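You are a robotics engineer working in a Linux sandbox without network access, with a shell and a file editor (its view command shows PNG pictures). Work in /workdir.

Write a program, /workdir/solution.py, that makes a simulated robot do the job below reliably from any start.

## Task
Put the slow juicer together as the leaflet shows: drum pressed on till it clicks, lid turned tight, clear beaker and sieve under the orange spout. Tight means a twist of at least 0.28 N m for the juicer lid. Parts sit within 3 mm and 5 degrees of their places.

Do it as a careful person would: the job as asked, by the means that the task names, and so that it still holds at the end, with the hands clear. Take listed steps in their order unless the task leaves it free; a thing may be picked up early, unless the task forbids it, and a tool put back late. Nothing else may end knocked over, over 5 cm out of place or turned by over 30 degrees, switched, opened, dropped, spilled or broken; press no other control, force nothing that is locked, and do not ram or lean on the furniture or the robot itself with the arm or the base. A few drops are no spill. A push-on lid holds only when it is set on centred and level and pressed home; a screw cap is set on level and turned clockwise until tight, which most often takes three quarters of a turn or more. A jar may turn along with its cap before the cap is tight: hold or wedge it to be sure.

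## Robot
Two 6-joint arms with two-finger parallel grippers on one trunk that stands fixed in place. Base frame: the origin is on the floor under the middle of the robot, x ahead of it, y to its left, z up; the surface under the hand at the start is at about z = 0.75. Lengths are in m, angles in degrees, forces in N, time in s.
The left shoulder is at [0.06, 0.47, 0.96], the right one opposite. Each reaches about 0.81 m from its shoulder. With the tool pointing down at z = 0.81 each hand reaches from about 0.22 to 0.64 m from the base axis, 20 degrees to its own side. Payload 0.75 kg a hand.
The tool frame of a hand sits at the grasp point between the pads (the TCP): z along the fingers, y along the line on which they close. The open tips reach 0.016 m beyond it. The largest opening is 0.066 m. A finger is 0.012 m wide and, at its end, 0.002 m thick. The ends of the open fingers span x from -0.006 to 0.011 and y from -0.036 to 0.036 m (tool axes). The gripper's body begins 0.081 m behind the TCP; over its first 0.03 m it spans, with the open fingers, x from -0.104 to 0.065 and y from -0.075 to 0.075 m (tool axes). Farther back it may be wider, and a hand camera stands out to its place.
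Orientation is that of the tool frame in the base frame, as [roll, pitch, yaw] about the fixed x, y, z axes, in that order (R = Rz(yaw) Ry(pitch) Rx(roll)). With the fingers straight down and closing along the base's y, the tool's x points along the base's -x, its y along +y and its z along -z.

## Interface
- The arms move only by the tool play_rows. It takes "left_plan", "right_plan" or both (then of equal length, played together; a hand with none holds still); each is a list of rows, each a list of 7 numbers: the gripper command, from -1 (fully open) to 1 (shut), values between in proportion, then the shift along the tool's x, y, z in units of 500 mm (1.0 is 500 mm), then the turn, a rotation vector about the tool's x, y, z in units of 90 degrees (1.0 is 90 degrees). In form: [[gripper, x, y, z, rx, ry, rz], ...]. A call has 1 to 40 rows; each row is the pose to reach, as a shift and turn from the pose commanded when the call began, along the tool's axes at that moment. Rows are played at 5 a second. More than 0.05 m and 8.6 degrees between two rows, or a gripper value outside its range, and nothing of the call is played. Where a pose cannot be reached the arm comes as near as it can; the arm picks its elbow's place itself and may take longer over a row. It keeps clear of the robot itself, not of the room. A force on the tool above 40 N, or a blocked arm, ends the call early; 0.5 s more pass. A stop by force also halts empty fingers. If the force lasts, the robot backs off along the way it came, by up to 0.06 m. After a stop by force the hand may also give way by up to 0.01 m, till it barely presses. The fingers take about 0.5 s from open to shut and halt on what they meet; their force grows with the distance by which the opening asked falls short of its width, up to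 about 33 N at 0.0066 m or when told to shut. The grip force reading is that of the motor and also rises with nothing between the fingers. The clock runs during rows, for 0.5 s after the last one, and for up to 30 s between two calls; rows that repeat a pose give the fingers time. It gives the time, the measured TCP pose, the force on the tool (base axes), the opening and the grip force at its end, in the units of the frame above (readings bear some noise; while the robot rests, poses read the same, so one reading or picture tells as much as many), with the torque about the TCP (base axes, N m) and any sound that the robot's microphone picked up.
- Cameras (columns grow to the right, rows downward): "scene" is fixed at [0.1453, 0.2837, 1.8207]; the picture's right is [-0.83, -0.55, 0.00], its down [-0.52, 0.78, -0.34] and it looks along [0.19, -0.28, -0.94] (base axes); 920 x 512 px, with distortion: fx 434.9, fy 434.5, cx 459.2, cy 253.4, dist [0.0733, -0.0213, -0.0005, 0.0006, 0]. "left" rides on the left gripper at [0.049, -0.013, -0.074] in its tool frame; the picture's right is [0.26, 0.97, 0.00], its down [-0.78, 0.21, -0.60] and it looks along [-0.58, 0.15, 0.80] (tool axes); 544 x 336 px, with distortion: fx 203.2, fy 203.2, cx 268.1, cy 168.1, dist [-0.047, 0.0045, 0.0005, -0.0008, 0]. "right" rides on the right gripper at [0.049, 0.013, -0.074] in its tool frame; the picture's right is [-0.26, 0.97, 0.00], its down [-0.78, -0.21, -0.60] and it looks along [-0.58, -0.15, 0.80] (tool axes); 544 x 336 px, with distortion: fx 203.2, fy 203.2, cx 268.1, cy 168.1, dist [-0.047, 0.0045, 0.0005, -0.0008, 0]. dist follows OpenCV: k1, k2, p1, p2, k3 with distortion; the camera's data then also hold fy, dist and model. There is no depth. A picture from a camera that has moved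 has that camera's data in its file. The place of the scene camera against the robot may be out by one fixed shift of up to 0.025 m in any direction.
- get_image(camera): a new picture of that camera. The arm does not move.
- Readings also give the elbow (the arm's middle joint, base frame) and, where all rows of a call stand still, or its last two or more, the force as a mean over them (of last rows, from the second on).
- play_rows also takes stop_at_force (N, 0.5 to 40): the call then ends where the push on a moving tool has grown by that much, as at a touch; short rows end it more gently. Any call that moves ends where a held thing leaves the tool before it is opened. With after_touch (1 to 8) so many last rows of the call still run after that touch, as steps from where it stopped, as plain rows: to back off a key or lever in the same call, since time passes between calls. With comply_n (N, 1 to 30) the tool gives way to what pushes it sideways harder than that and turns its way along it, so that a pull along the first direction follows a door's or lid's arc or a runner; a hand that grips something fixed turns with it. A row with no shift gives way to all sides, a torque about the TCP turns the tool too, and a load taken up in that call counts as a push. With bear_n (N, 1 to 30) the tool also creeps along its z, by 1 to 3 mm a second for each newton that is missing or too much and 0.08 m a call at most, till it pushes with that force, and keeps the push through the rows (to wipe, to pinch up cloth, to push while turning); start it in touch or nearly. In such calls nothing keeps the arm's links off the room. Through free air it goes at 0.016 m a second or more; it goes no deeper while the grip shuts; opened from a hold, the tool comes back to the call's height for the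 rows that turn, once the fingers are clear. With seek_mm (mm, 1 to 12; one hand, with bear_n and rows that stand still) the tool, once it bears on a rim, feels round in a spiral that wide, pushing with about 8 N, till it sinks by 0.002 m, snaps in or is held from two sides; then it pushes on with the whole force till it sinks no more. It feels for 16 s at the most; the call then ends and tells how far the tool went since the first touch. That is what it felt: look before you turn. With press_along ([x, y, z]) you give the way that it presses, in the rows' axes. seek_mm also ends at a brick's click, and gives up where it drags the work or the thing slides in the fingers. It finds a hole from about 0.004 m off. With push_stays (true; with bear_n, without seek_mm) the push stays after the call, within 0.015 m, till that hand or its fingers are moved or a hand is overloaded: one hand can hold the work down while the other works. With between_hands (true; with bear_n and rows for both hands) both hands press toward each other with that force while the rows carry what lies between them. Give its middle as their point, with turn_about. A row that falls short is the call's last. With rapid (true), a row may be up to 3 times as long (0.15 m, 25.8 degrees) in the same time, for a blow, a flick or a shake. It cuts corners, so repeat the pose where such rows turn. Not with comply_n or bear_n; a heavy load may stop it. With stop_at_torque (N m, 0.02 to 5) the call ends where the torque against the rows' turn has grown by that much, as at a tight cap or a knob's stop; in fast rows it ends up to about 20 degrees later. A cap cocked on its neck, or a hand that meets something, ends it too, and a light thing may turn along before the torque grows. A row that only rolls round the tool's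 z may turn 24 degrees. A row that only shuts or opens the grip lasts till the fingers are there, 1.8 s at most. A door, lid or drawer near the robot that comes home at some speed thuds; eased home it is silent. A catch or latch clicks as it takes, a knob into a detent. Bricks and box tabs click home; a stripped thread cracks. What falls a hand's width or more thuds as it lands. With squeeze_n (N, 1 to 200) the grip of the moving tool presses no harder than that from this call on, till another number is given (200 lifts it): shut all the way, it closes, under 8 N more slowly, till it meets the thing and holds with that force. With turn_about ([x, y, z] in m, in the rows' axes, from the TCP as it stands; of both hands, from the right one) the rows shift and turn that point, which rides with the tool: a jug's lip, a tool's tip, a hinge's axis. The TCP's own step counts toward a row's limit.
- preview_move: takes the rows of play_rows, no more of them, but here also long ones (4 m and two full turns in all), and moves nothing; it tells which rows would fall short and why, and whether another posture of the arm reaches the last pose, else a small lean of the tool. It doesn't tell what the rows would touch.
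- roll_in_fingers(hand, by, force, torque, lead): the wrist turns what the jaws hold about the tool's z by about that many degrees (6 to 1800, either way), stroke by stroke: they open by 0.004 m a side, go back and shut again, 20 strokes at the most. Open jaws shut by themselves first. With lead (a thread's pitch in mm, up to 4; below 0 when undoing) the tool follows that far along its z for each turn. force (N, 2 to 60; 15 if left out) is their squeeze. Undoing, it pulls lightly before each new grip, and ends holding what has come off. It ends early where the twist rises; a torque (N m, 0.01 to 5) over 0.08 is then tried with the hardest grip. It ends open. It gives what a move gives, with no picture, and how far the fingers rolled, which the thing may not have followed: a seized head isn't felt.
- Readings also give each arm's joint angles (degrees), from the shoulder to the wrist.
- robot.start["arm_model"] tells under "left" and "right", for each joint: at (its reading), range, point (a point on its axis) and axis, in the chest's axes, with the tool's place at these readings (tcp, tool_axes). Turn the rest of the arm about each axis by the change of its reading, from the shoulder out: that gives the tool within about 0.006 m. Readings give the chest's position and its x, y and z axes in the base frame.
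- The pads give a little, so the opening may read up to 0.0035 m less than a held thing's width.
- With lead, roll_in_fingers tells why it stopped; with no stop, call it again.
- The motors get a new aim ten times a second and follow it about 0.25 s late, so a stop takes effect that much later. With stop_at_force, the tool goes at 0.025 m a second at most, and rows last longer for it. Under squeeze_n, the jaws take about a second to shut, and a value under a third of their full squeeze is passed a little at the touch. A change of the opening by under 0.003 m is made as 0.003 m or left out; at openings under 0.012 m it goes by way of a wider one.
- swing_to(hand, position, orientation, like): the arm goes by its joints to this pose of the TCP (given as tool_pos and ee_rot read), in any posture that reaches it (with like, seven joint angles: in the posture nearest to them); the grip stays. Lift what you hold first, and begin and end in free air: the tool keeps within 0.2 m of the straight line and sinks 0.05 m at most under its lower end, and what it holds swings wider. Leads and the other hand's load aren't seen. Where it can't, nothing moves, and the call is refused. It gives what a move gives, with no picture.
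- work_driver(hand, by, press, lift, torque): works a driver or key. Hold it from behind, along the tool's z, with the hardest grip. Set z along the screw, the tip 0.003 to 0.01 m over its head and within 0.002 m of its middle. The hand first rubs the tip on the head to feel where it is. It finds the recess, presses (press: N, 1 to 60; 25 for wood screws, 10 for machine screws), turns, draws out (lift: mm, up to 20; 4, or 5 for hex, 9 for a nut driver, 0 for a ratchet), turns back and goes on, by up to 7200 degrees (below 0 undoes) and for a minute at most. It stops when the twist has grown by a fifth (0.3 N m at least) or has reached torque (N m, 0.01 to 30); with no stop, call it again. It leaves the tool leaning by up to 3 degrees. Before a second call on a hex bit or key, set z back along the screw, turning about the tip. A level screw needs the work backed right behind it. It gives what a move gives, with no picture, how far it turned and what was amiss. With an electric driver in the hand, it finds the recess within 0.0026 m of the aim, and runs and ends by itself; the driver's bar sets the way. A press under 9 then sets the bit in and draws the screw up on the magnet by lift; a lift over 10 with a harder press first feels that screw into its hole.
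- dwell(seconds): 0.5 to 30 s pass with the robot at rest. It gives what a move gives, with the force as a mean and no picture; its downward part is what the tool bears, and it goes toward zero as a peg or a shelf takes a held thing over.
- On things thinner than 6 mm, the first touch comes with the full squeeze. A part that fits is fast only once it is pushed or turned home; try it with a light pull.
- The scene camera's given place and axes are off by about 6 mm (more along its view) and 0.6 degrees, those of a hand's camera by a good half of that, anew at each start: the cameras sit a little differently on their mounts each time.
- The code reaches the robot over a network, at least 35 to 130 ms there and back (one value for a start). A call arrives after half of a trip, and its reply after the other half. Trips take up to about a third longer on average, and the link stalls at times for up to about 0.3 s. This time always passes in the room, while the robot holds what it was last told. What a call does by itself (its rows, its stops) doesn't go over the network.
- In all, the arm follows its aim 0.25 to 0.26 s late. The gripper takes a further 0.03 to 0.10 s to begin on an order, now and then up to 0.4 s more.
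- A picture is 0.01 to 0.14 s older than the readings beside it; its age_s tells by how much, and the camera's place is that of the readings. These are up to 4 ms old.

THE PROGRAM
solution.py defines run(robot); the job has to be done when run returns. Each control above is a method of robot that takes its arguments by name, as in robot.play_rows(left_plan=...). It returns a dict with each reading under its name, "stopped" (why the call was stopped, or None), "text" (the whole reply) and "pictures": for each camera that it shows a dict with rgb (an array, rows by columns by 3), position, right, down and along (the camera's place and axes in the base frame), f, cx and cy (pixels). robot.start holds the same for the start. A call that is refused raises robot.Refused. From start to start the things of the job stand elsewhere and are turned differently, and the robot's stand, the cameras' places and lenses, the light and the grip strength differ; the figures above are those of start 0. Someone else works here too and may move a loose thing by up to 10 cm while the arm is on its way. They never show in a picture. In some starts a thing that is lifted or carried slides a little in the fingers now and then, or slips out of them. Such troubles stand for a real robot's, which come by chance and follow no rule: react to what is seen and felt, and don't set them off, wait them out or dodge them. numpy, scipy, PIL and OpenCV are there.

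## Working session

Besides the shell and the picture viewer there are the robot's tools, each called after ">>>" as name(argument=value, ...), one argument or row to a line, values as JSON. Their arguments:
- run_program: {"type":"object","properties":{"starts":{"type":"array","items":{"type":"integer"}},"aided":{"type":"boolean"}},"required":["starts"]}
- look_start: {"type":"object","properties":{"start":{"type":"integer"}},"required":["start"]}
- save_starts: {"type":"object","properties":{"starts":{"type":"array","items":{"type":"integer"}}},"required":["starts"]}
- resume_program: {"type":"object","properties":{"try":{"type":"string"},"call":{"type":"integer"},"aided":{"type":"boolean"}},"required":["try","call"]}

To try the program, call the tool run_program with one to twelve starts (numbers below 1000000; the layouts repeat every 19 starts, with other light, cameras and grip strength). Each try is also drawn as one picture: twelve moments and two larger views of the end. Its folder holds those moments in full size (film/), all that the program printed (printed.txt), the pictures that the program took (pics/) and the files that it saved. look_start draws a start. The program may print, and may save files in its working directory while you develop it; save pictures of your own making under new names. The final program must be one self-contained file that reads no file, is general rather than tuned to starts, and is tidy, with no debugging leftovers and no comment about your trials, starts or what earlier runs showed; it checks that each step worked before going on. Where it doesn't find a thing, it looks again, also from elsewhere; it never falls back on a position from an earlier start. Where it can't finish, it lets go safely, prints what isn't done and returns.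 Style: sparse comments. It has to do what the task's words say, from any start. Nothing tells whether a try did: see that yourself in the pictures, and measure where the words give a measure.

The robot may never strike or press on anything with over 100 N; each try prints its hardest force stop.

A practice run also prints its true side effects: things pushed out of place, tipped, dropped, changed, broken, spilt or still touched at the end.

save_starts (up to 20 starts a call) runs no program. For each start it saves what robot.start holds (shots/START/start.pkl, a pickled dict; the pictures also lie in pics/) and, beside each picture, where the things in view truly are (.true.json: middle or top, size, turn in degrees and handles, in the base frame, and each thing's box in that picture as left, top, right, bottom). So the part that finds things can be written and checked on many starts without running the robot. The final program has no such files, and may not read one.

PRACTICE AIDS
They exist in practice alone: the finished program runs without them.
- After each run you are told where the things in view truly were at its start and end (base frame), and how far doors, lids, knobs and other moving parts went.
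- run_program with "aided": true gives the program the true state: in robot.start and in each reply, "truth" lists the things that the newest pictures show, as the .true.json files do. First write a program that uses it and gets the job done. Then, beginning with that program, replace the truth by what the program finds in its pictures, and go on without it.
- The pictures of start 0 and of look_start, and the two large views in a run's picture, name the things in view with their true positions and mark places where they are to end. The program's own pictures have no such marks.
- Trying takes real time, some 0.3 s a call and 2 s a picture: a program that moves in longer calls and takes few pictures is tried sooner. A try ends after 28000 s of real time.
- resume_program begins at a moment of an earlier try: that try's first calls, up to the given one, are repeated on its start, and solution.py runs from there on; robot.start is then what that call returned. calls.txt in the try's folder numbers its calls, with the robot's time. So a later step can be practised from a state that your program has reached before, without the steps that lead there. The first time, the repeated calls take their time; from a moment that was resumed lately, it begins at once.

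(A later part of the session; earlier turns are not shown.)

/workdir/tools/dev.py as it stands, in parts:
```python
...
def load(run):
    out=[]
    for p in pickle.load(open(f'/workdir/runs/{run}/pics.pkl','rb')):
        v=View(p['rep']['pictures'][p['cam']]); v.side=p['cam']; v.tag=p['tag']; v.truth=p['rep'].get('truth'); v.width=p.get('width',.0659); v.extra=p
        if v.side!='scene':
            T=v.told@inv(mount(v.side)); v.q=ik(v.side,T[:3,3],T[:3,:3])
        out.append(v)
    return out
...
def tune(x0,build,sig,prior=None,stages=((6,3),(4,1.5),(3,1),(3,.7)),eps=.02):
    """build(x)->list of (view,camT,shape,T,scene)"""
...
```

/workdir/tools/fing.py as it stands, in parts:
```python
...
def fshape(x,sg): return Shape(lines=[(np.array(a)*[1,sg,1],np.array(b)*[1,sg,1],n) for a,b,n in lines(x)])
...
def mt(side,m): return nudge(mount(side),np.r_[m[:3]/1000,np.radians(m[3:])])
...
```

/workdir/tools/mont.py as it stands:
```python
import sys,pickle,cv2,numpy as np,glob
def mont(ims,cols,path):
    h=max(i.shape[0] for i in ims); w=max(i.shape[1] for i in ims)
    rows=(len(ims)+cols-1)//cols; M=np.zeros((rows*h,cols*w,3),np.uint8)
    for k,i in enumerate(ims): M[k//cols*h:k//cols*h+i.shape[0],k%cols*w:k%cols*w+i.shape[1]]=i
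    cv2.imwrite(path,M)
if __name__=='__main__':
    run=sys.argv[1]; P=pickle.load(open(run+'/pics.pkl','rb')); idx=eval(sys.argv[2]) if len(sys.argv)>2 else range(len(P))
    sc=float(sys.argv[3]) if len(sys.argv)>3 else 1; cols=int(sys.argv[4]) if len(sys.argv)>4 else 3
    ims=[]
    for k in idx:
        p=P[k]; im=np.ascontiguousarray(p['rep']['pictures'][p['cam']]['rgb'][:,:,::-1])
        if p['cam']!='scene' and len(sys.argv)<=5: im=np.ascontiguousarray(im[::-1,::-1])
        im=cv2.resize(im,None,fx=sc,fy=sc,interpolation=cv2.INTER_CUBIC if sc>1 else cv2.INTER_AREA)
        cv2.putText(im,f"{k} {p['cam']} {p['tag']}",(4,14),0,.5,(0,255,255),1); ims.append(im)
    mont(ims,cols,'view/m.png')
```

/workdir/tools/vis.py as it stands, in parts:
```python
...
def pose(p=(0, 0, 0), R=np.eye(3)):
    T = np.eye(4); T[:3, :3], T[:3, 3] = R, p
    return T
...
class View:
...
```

View /workdir/start0/pics/000_scene.png

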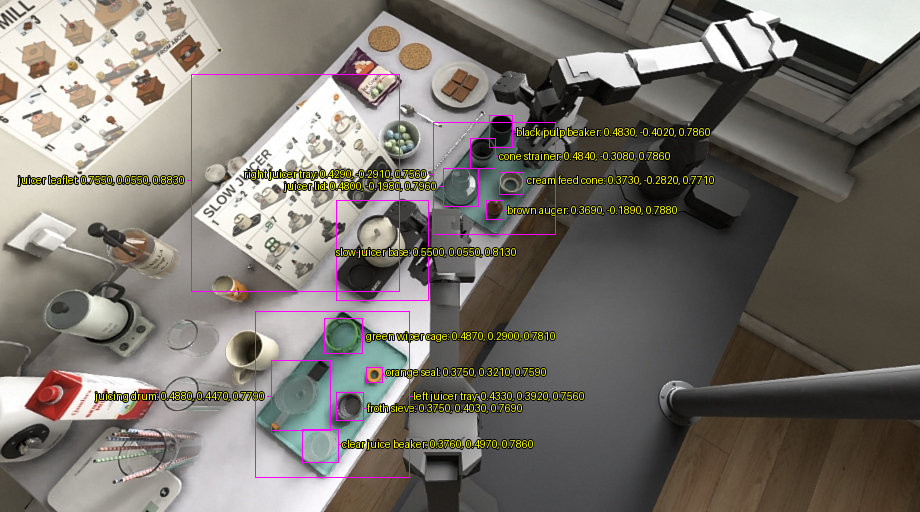

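View /workdir/view/m0.png

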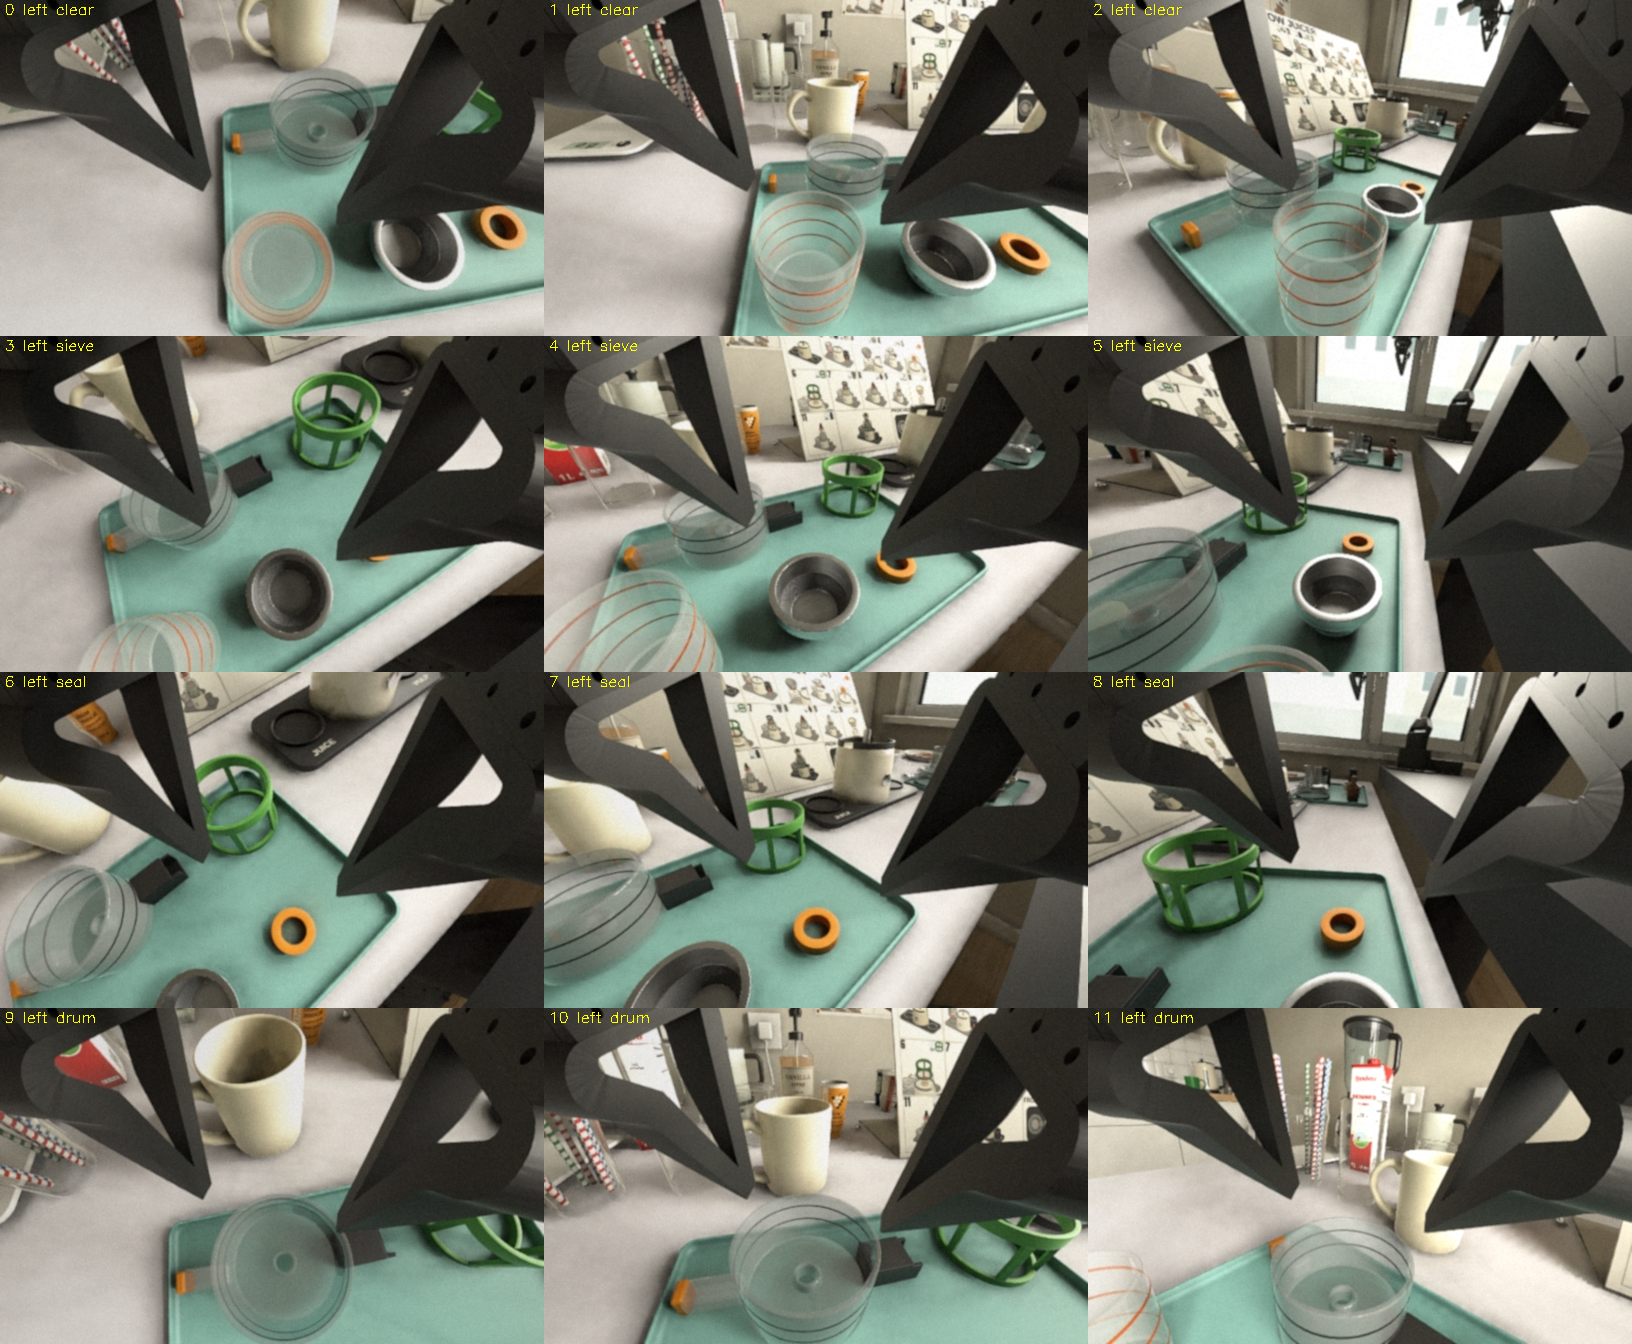

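View /workdir/view/m1.png

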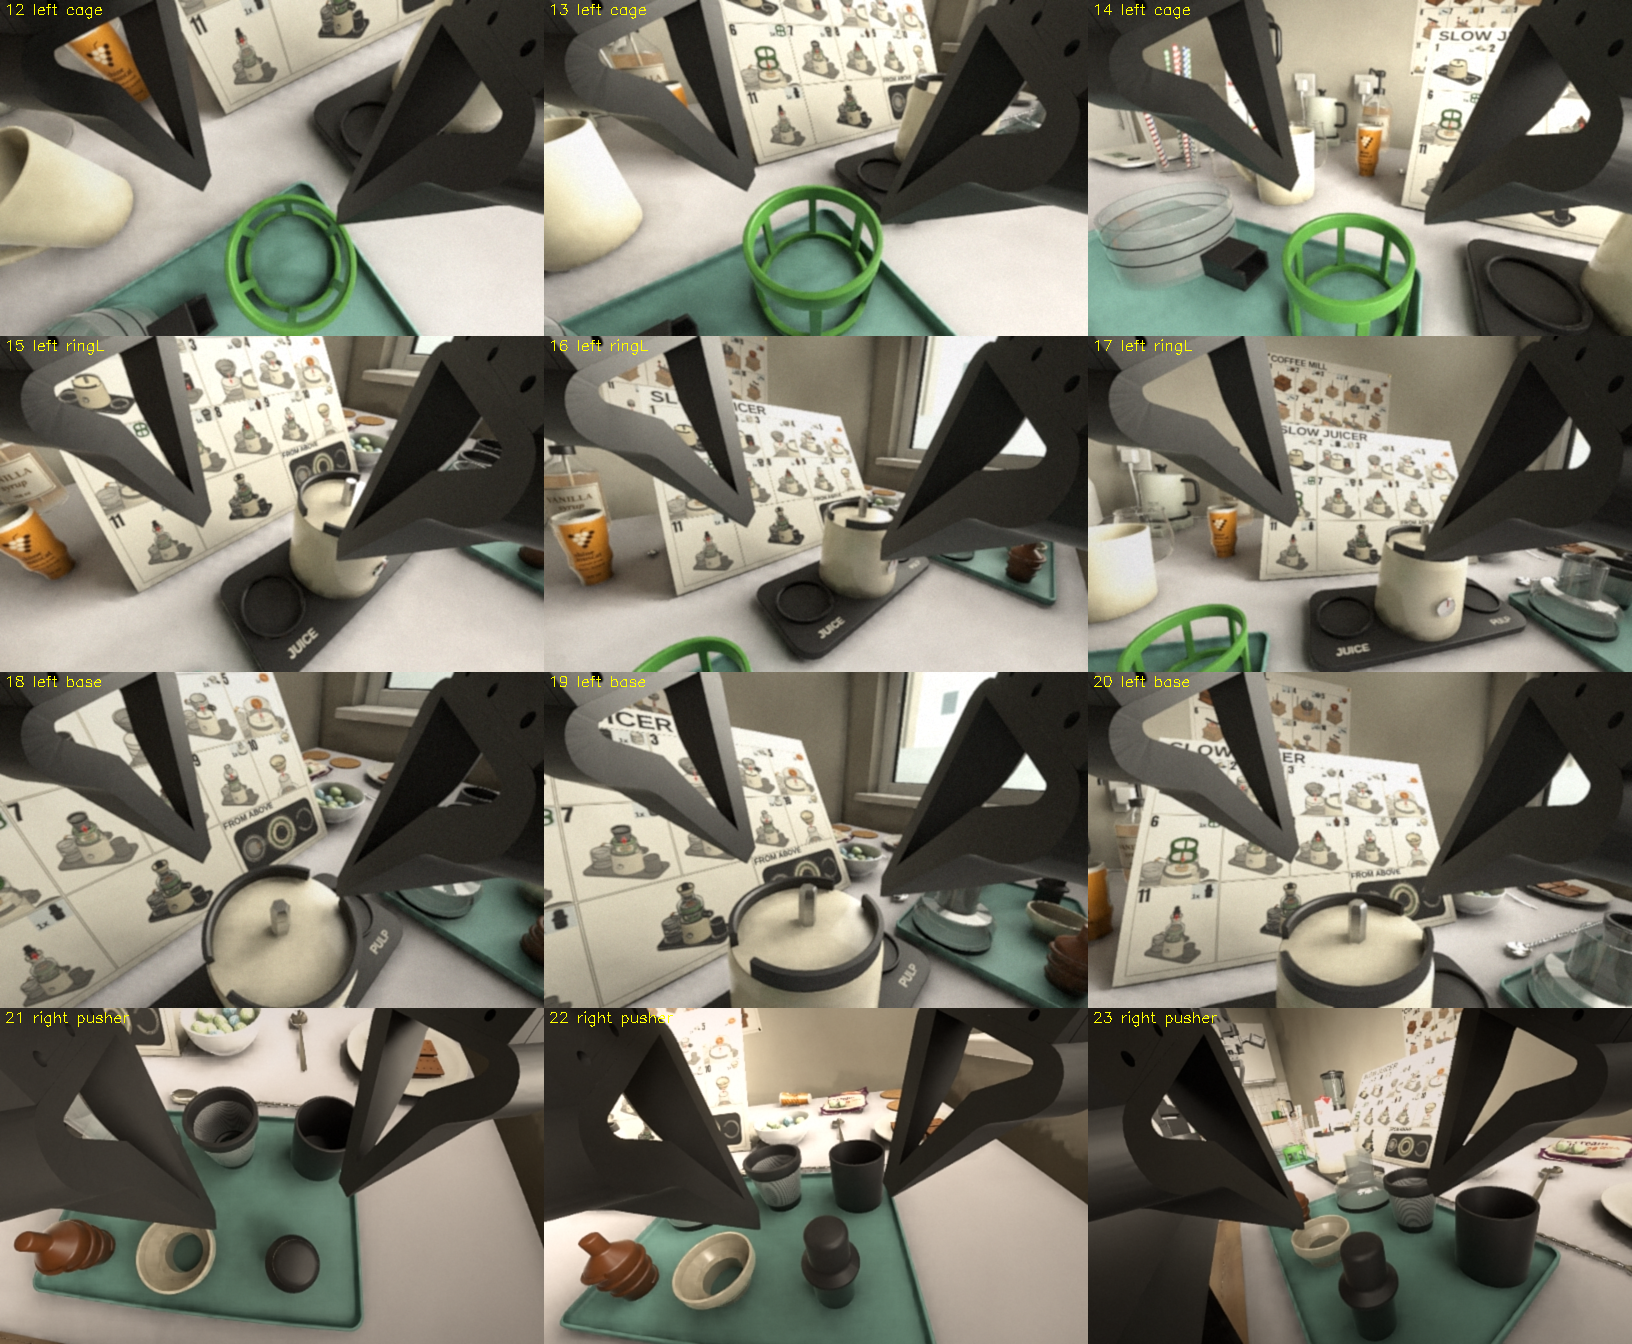

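```bash
cd /workdir && python3 tools/mont.py runs/004_start8 "[24,25,26,27,28,29,31,32,33,34,35,36,37,38,40]" 1 3 && cp view/m.png view/m0.png
```

```text
(no output)
```

View /workdir/view/m0.png

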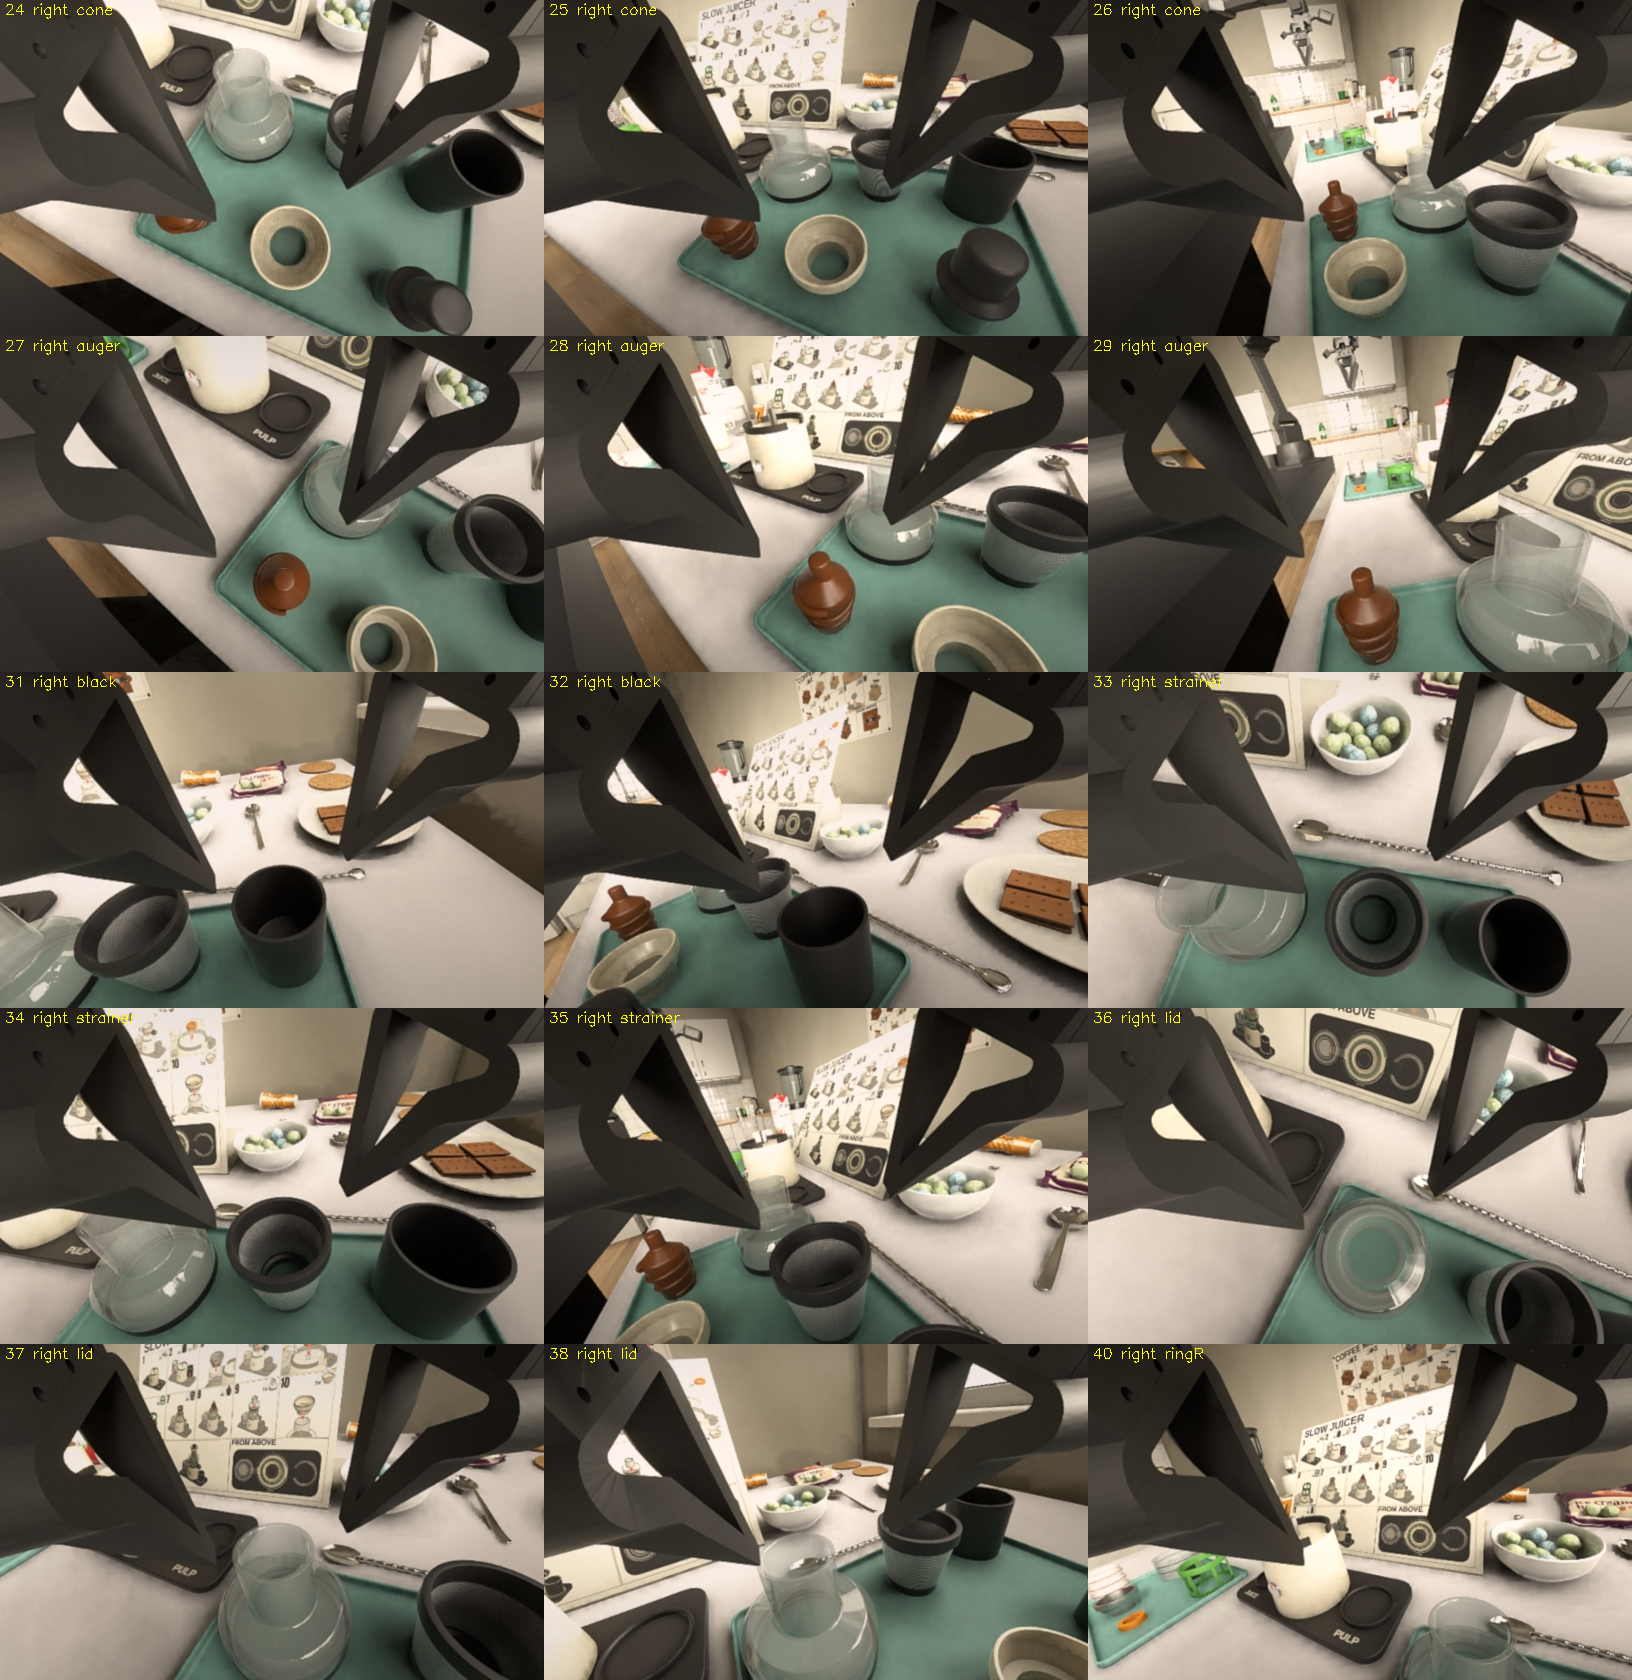

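```bash
cd /workdir && python3 tools/mont.py runs/006_start8 "range(22,28)" 1 3 && cat shots/8/pics/000_left.true.json | head -c 1500
```

```text
{"time_s": 0.0, "things": [{"name": "slow juicer base", "centre": [0.45, 0.005, 0.813], "size": [0.27, 0.12, 0.126], "yaw": -90.0, "tilt": 0, "foot_top_z": [0.75, 0.876], "box": [121, 66, 310, 186]}, {"name": "green wiper cage", "centre": [0.393, 0.227, 0.781], "size": [0.075, 0.075, 0.055], "yaw": -88.0, "tilt": 0, "foot_top_z": [0.754, 0.809], "box": [340, 76, 406, 138]}, {"name": "clear juice beaker", "centre": [0.274, 0.429, 0.786], "size": [0.059, 0.059, 0.064], "yaw": -88.0, "tilt": 0, "foot_top_z": [0.754, 0.818], "box": [491, 20, 551, 79]}, {"name": "froth sieve", "centre": [0.277, 0.335, 0.769], "size": [0.059, 0.059, 0.031], "yaw": -88.0, "tilt": 0, "foot_top_z": [0.754, 0.785], "box": [449, 6, 510, 63]}, {"name": "orange seal", "centre": [0.28, 0.253, 0.759], "size": [0.034, 0.034, 0.01], "yaw": -88.0, "tilt": 0, "foot_top_z": [0.754, 0.764], "box": [402, 6, 435, 39]}, {"name": "cone strainer", "centre": [0.401, -0.316, 0.786], "size": [0.066, 0.066, 0.065], "yaw": -90.0, "tilt": 0, "foot_top_z": [0.754, 0.819], "box": [-17, 50, -3, 82]}, {"name": "black pulp beaker", "centre": [0.401, -0.41, 0.786], "size": [0.059, 0.059, 0.064], "yaw": -90.0, "tilt": 0, "foot_top_z": [0.754, 0.818]}, {"name": "brown auger", "centre": [0.283, -0.2, 0.788], "size": [0.046, 0.046, 0.069], "yaw": -90.0, "tilt": 0, "foot_top_z": [0.754, 0.823]}, {"name": "cream feed cone", "centre": [0.289, -0.292, 0.771], "size": [0.062, 0.062, 0.034], "yaw": -90.0, "tilt": 0, "foot_top_z": [0.754, 0
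```

View /workdir/view/m.png

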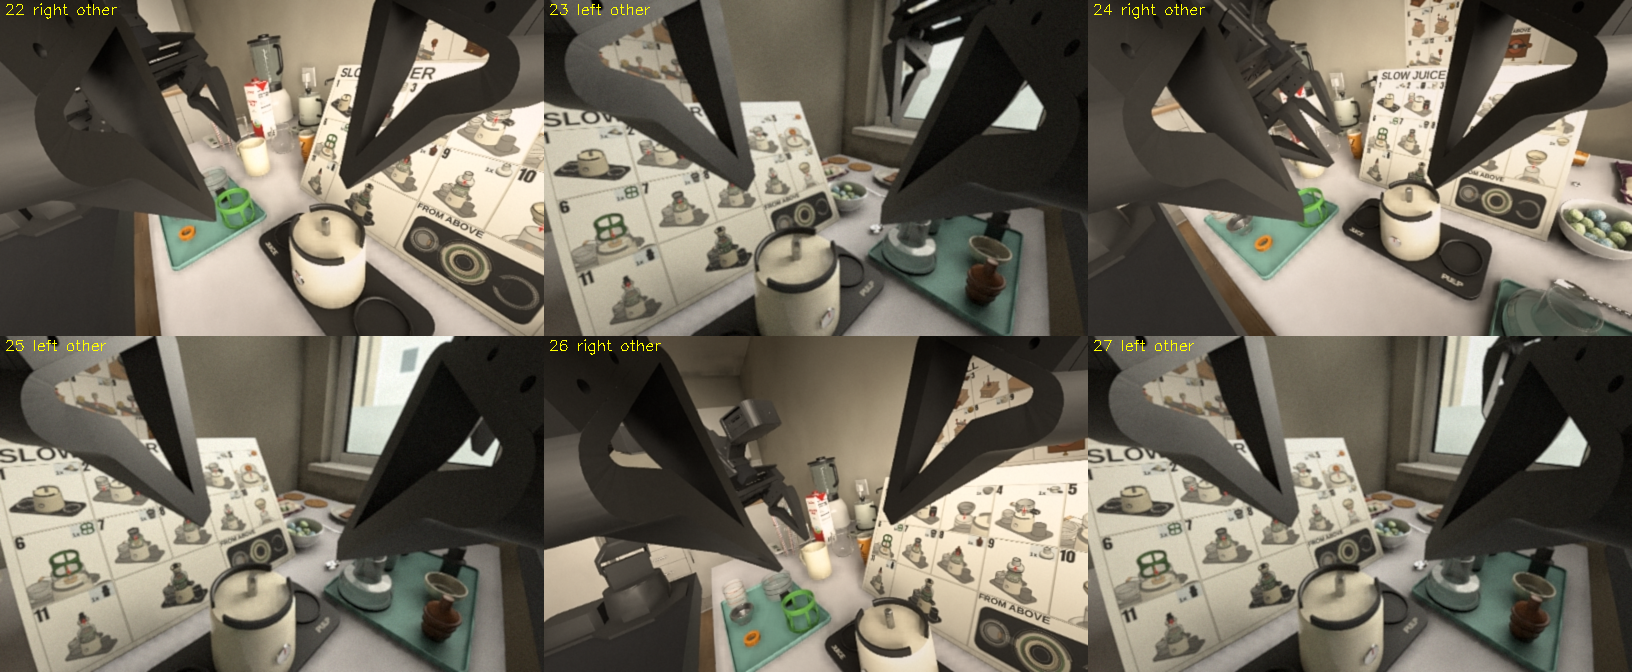

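```bash
cd /workdir && cat > tools/zoom.py <<'EOF'
import sys,pickle,cv2,numpy as np
from mont import mont
def zoom(run,items,sc=3,cols=4,gamma=.7,path='view/m.png'):
    P=pickle.load(open(f'/workdir/runs/{run}/pics.pkl','rb')); ims=[]
    for k,x,y,h in items:
        p=P[k]; im=p['rep']['pictures'][p['cam']]['rgb'][::-1,::-1,::-1]
        x0=int(np.clip(x-h,0,544-2*h)); y0=int(np.clip(y-h,0,336-2*h))
        im=(255*(im[y0:y0+2*h,x0:x0+2*h]/255.)**gamma).astype(np.uint8)
        im=cv2.resize(im,(sc,sc),interpolation=cv2.INTER_CUBIC); cv2.putText(im,f'{k}',(4,14),0,.5,(0,255,255),1); ims.append(im)
    mont(ims,cols,'/workdir/'+path)
EOF
cd tools && python3 -c "
from zoom import *
zoom('004_start8',[(1,265,260,76),(2,243,265,76),(5,250,256,55),(4,270,260,55),(10,230,260,125),(14,110,230,95),(11,245,270,85),(8,254,256,32),(13,268,260,80),(12,290,262,76),(19,265,260,85),(17,330,260,115)],410,4)"
```

```text
(no output)
```

View /workdir/view/m.png

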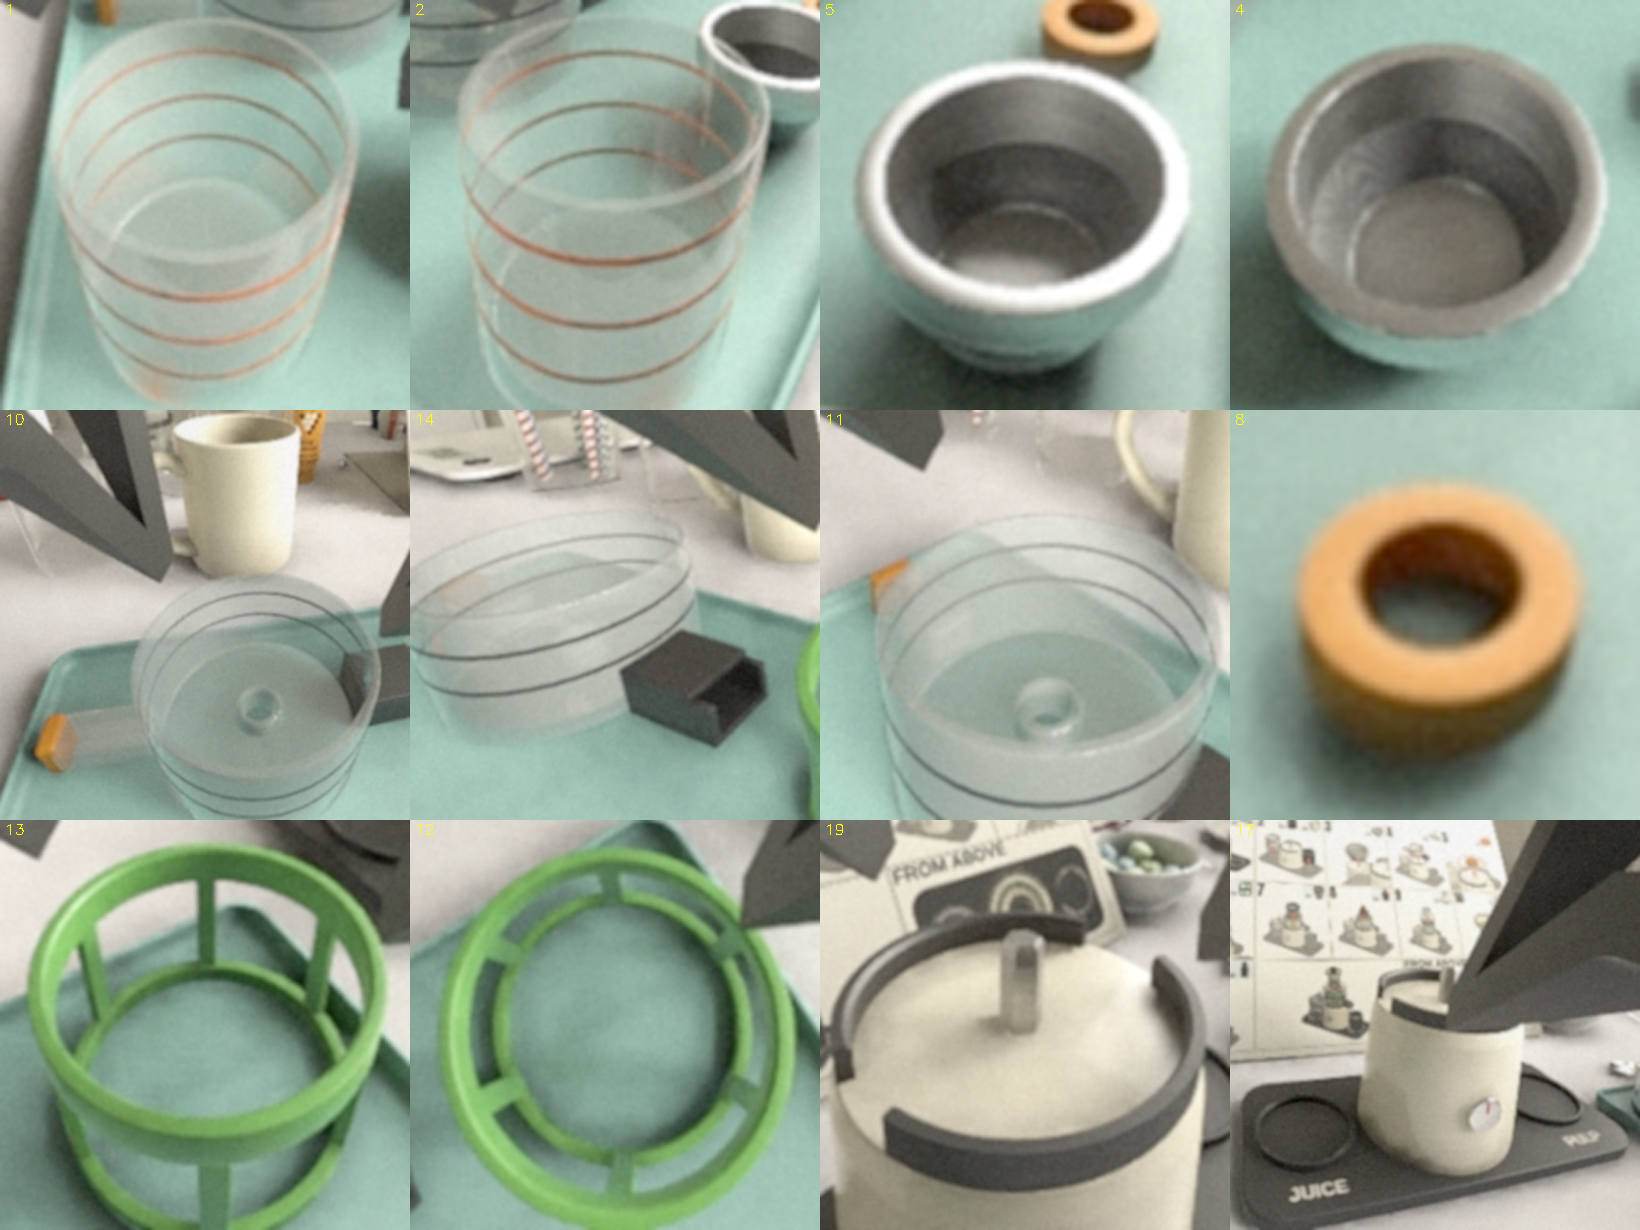

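```bash
cd /workdir/tools && python3 -c "
from zoom import *
zoom('004_start8',[(23,280,278,62),(25,435,275,62),(26,276,276,52),(24,290,248,52),(29,280,280,56),(28,281,258,52),(26,435,238,65),(34,279,245,65),(37,280,258,80),(29,450,250,90),(38,265,258,80),(31,280,255,70)],410,4,.55)"
```

```text
(no output)
```

View /workdir/view/m.png

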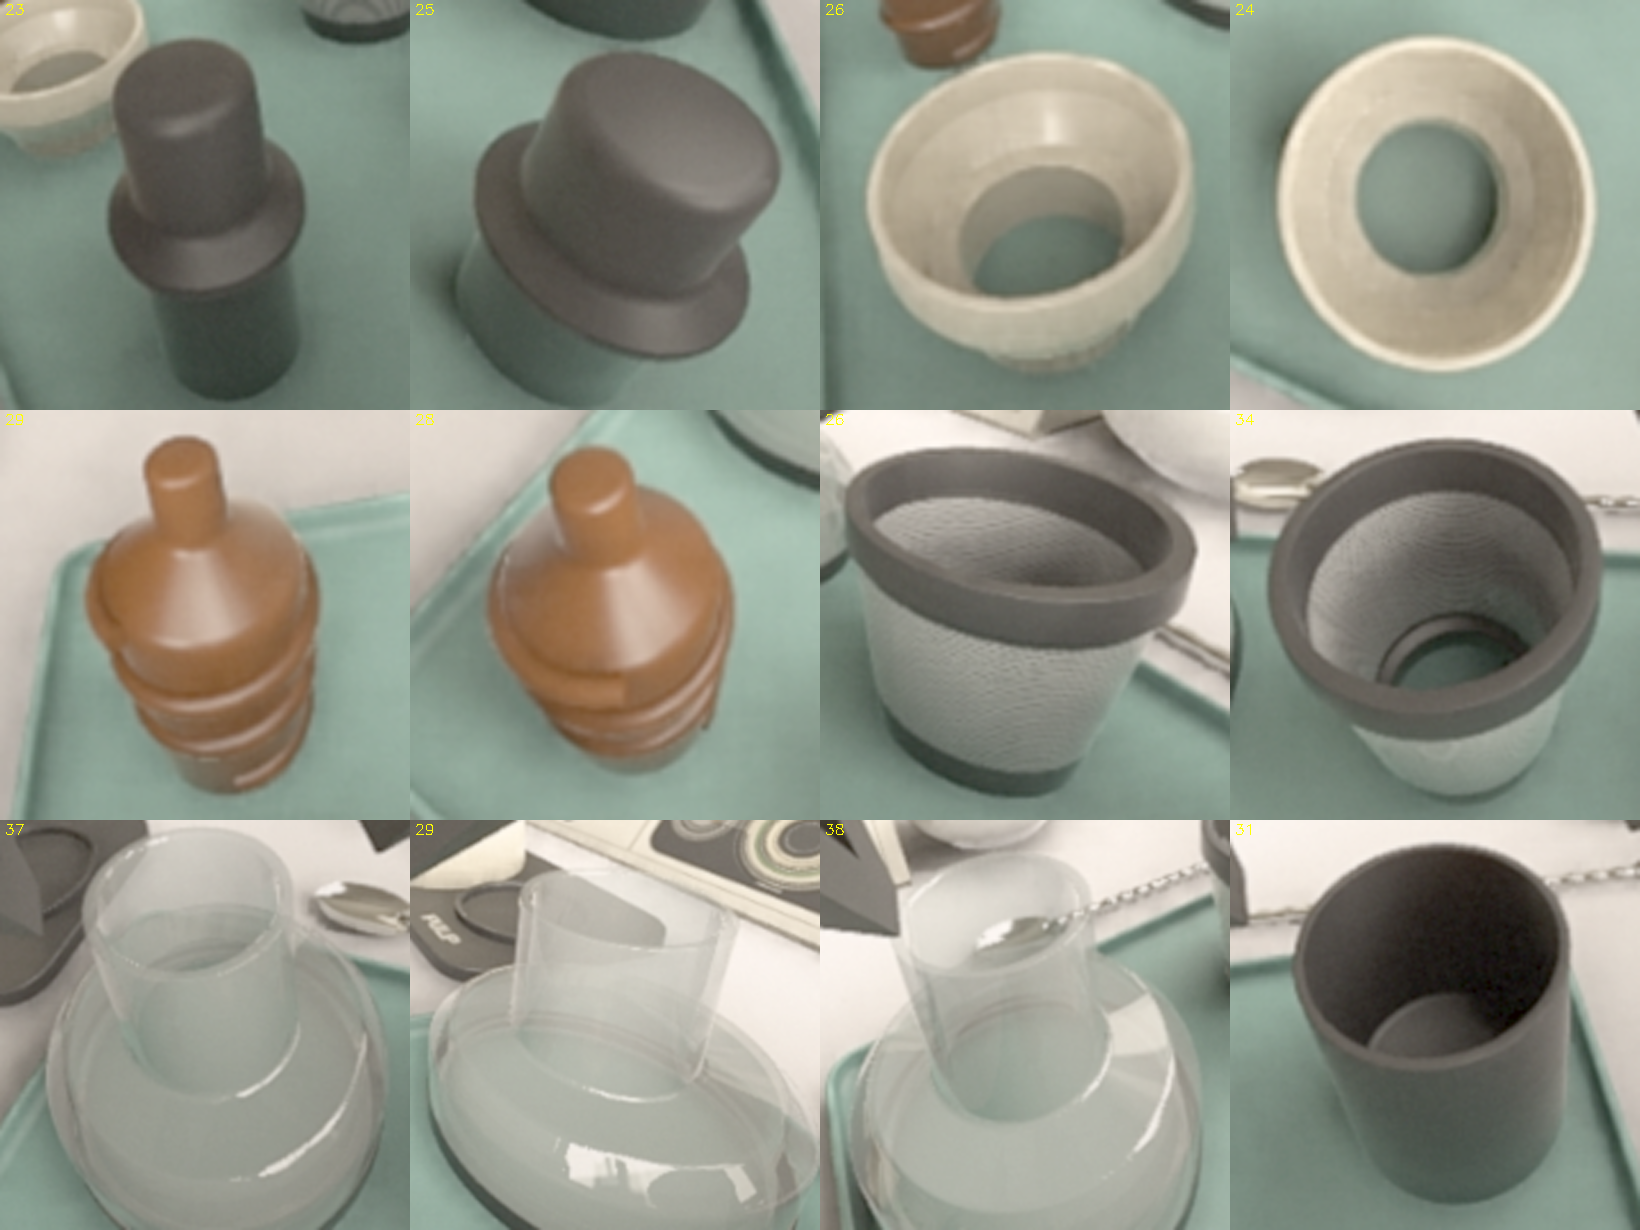

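```bash
cd /workdir/tools && cat > fing2.py <<'EOF'
from fing import *
x6=np.load('fing.npy')
V=[]
for s in range(19):
    c=pickle.load(open(f'/workdir/shots/{s}/start.pkl','rb'))
    for side in ('left','right'):
        v=View(c['pictures'][side]); v.side=side; v.width=c[side+'_width']; V.append(v)
F={sg:fshape(x6,sg) for sg in (1,-1)}
out=[]
for v in V:
    best=None
    for d in ([0,0,0],[2,0,0],[-2,0,0],[0,2,0],[0,-2,0],[0,0,2],[0,0,-2]):
        b=lambda m:[(v,mt(v.side,m),F[sg],pose([0,sg*v.width/2,0]),[]) for sg in (1,-1)]
        r=tune(np.r_[d,0,0,0],b,np.array([2.5,2.5,2.5,.25,.25,.25]),prior=np.zeros(6),stages=((12,6),(6,3),(4,1.5),(3,.8)))
        if best is None or r[1]>best[1]: best=r
    out.append(np.r_[best[0],best[1]]); print(v.side,v.width,best[0].round(2),round(best[1],2),best[2].round(2))
out=np.array(out); np.save('mounts.npy',out)
for k in (0,1): print(out[k::2].mean(0),out[k::2].std(0))
EOF
time python3 fing2.py
```

```text
left 0.066 [ 3.04 -1.72 -0.99 -0.19 -0.3   0.01] 0.8 [0.13 0.23 0.23 0.11 0.12 0.11]
right 0.066 [-1.29  1.71  4.87 -0.13 -0.22 -1.4 ] 0.57 [0.13 0.25 0.26 0.14 0.13 0.11]
left 0.066 [ 5.4  -3.17 -6.05 -0.11 -0.24  0.26] 0.8 [0.15 0.25 0.26 0.11 0.13 0.11]
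right 0.066 [ 1.95 -0.02  2.33  0.16 -0.54 -0.22] 0.85 [0.12 0.22 0.21 0.1  0.11 0.11]
left 0.066 [-0.31  0.9  -4.89 -0.42 -0.67  0.22] 0.85 [0.13 0.23 0.22 0.11 0.11 0.1 ]
right 0.066 [ 0.24 -0.39 -0.3   0.06 -0.58  0.07] 0.89 [0.12 0.22 0.21 0.11 0.11 0.1 ]
left 0.066 [-0.55 -1.07 -6.8   0.01 -0.35 -0.1 ] 0.79 [0.14 0.24 0.23 0.12 0.12 0.1 ]
right 0.066 [-3.18 -2.85 -0.39  0.03 -0.52 -0.13] 0.83 [0.11 0.22 0.19 0.11 0.11 0.1 ]
left 0.066 [-0.22  1.71  0.73 -0.23 -0.31 -0.03] 0.73 [0.12 0.23 0.21 0.11 0.12 0.11]
right 0.066 [ 0.56  0.77 -1.95 -0.16 -0.22 -0.17] 0.87 [0.13 0.22 0.22 0.11 0.11 0.1 ]
left 0.066 [ 4.7  -1.5  -5.89 -0.29 -0.56  0.06] 0.82 [0.15 0.25 0.25 0.11 0.13 0.11]
right 0.066 [ 0.82  0.41 -7.1  -0.07 -0.47 -0.05] 0.91 [0.14 0.23 0.23 0.11 0.11 0.1 ]
left 0.066 [-2.06  1.26 -0.51  0.09 -0.06  0.06] 0.83 [0.11 0.21 0.2  0.11 0.11 0.1 ]
right 0.066 [-0.14 -1.48  0.08 -0.18 -0.31  0.15] 0.89 [0.12 0.22 0.2  0.11 0.11 0.1 ]
left 0.066 [-0.22  2.2   1.29  0.01 -0.03 -0.3 ] 0.84 [0.11 0.21 0.2  0.1  0.11 0.1 ]
right 0.066 [ 0.02 -1.6  -0.74 -0.01 -0.38 -0.21] 0.86 [0.12 0.22 0.21 0.11 0.11 0.1 ]
left 0.0659 [ 0.17 -2.13 -0.26  0.03 -0.08  0.09] 0.78 [0.13 0.22 0.22 0.11 0.12 0.11]
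right 0.0659 [ 1.82  2.65 -1.44 -0.13 -0.07 -0.11] 0.88 [0.13 0.22 0.22 0.1  0.11 0.11]
left 0.066 [ 1.47 -0.3  -5.45 -0.1  -0.31 -0.03] 0.85 [0.14 0.23 0.23 0.11 0.12 0.1 ]
right 0.066 [-0.7   2.89 -1.   -0.18 -0.63  0.19] 0.88 [0.13 0.21 0.21 0.11 0.11 0.1 ]
left 0.0661 [-1.56 -2.03 -6.23 -0.1  -0.34 -0.27] 0.83 [0.14 0.22 0.23 0.11 0.11 0.1 ]
right 0.0661 [-1.34  0.87  1.77  0.08 -0.38 -0.17] 0.87 [0.12 0.21 0.2  0.11 0.11 0.1 ]
left 0.066 [ 2.66  2.99 -0.74 -0.13 -0.31 -0.21] 0.83 [0.12 0.23 0.21 0.11 0.12 0.11]
right 0.066 [ 0.72  0.51 -2.33 -0.27 -0.6   0.18] 0.89 [0.13 0.22 0.22 0.11 0.11 0.1 ]
left 0.0661 [-1.29  3.54 -0.57  0.07 -0.67 -0.33] 0.77 [0.12 0.22 0.22 0.12 0.11 0.1 ]
right 0.0661 [ 2.07  1.92  1.02 -0.19 -0.5   0.1 ] 0.86 [0.13 0.22 0.22 0.1  0.12 0.11]
left 0.066 [-2.41  1.01  1.53 -0.27 -0.38 -0.32] 0.86 [0.11 0.2  0.19 0.1  0.11 0.1 ]
right 0.066 [ 5.18  0.43 -8.82 -0.04 -0.2   0.04] 0.87 [0.16 0.26 0.25 0.11 0.13 0.12]
left 0.066 [-0.3   0.23 -2.43 -0.26 -0.56 -0.06] 0.76 [0.13 0.24 0.22 0.12 0.12 0.1 ]
right 0.066 [-3.01 -3.01 -0.05 -0.05 -0.34  0.14] 0.77 [0.12 0.23 0.24 0.12 0.11 0.1 ]
left 0.0661 [ 3.11 -1.28 -5.68 -0.   -0.45 -0.28] 0.81 [0.15 0.24 0.24 0.11 0.12 0.11]
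right 0.0661 [ 4.12  1.61 -8.27 -0.05 -0.46  0.07] 0.9 [0.15 0.25 0.24 0.11 0.12 0.11]
left 0.0659 [ 0.15  0.82 -3.58  0.12 -0.56  0.11] 0.87 [0.13 0.23 0.22 0.11 0.11 0.1 ]
right 0.0659 [ 2.47 -2.63 -6.31 -0.15 -0.47  0.14] 0.83 [0.14 0.25 0.23 0.11 0.12 0.11]
left 0.066 [-4.89  1.13  4.09 -0.08 -0.58  0.11] 0.87 [0.1  0.19 0.18 0.1  0.1  0.09]
right 0.066 [ 2.97  3.16 -5.37 -0.15 -0.28 -0.12] 0.88 [0.15 0.23 0.24 0.11 0.12 0.11]
left 0.066 [-0.42 -0.48 -4.33  0.21 -0.55 -0.04] 0.8 [0.13 0.23 0.23 0.12 0.12 0.1 ]
right 0.066 [ 4.37  0.35 -4.04  0.12 -0.39  0.08] 0.9 [0.14 0.24 0.23 0.11 0.12 0.11]
[ 0.3401  0.1109 -2.4597 -0.0851 -0.3842 -0.0548  0.8151] [2.4705 1.7979 3.1456 0.1571 0.1922 0.1793 0.0371]
[ 0.9294  0.2801 -2.0022 -0.0687 -0.3988 -0.0745  0.8524] [2.2658 1.8378 3.6414 0.1144 0.1489 0.3402 0.073 ]
real	0m5.808s
user	0m5.482s
sys	0m0.281s
```

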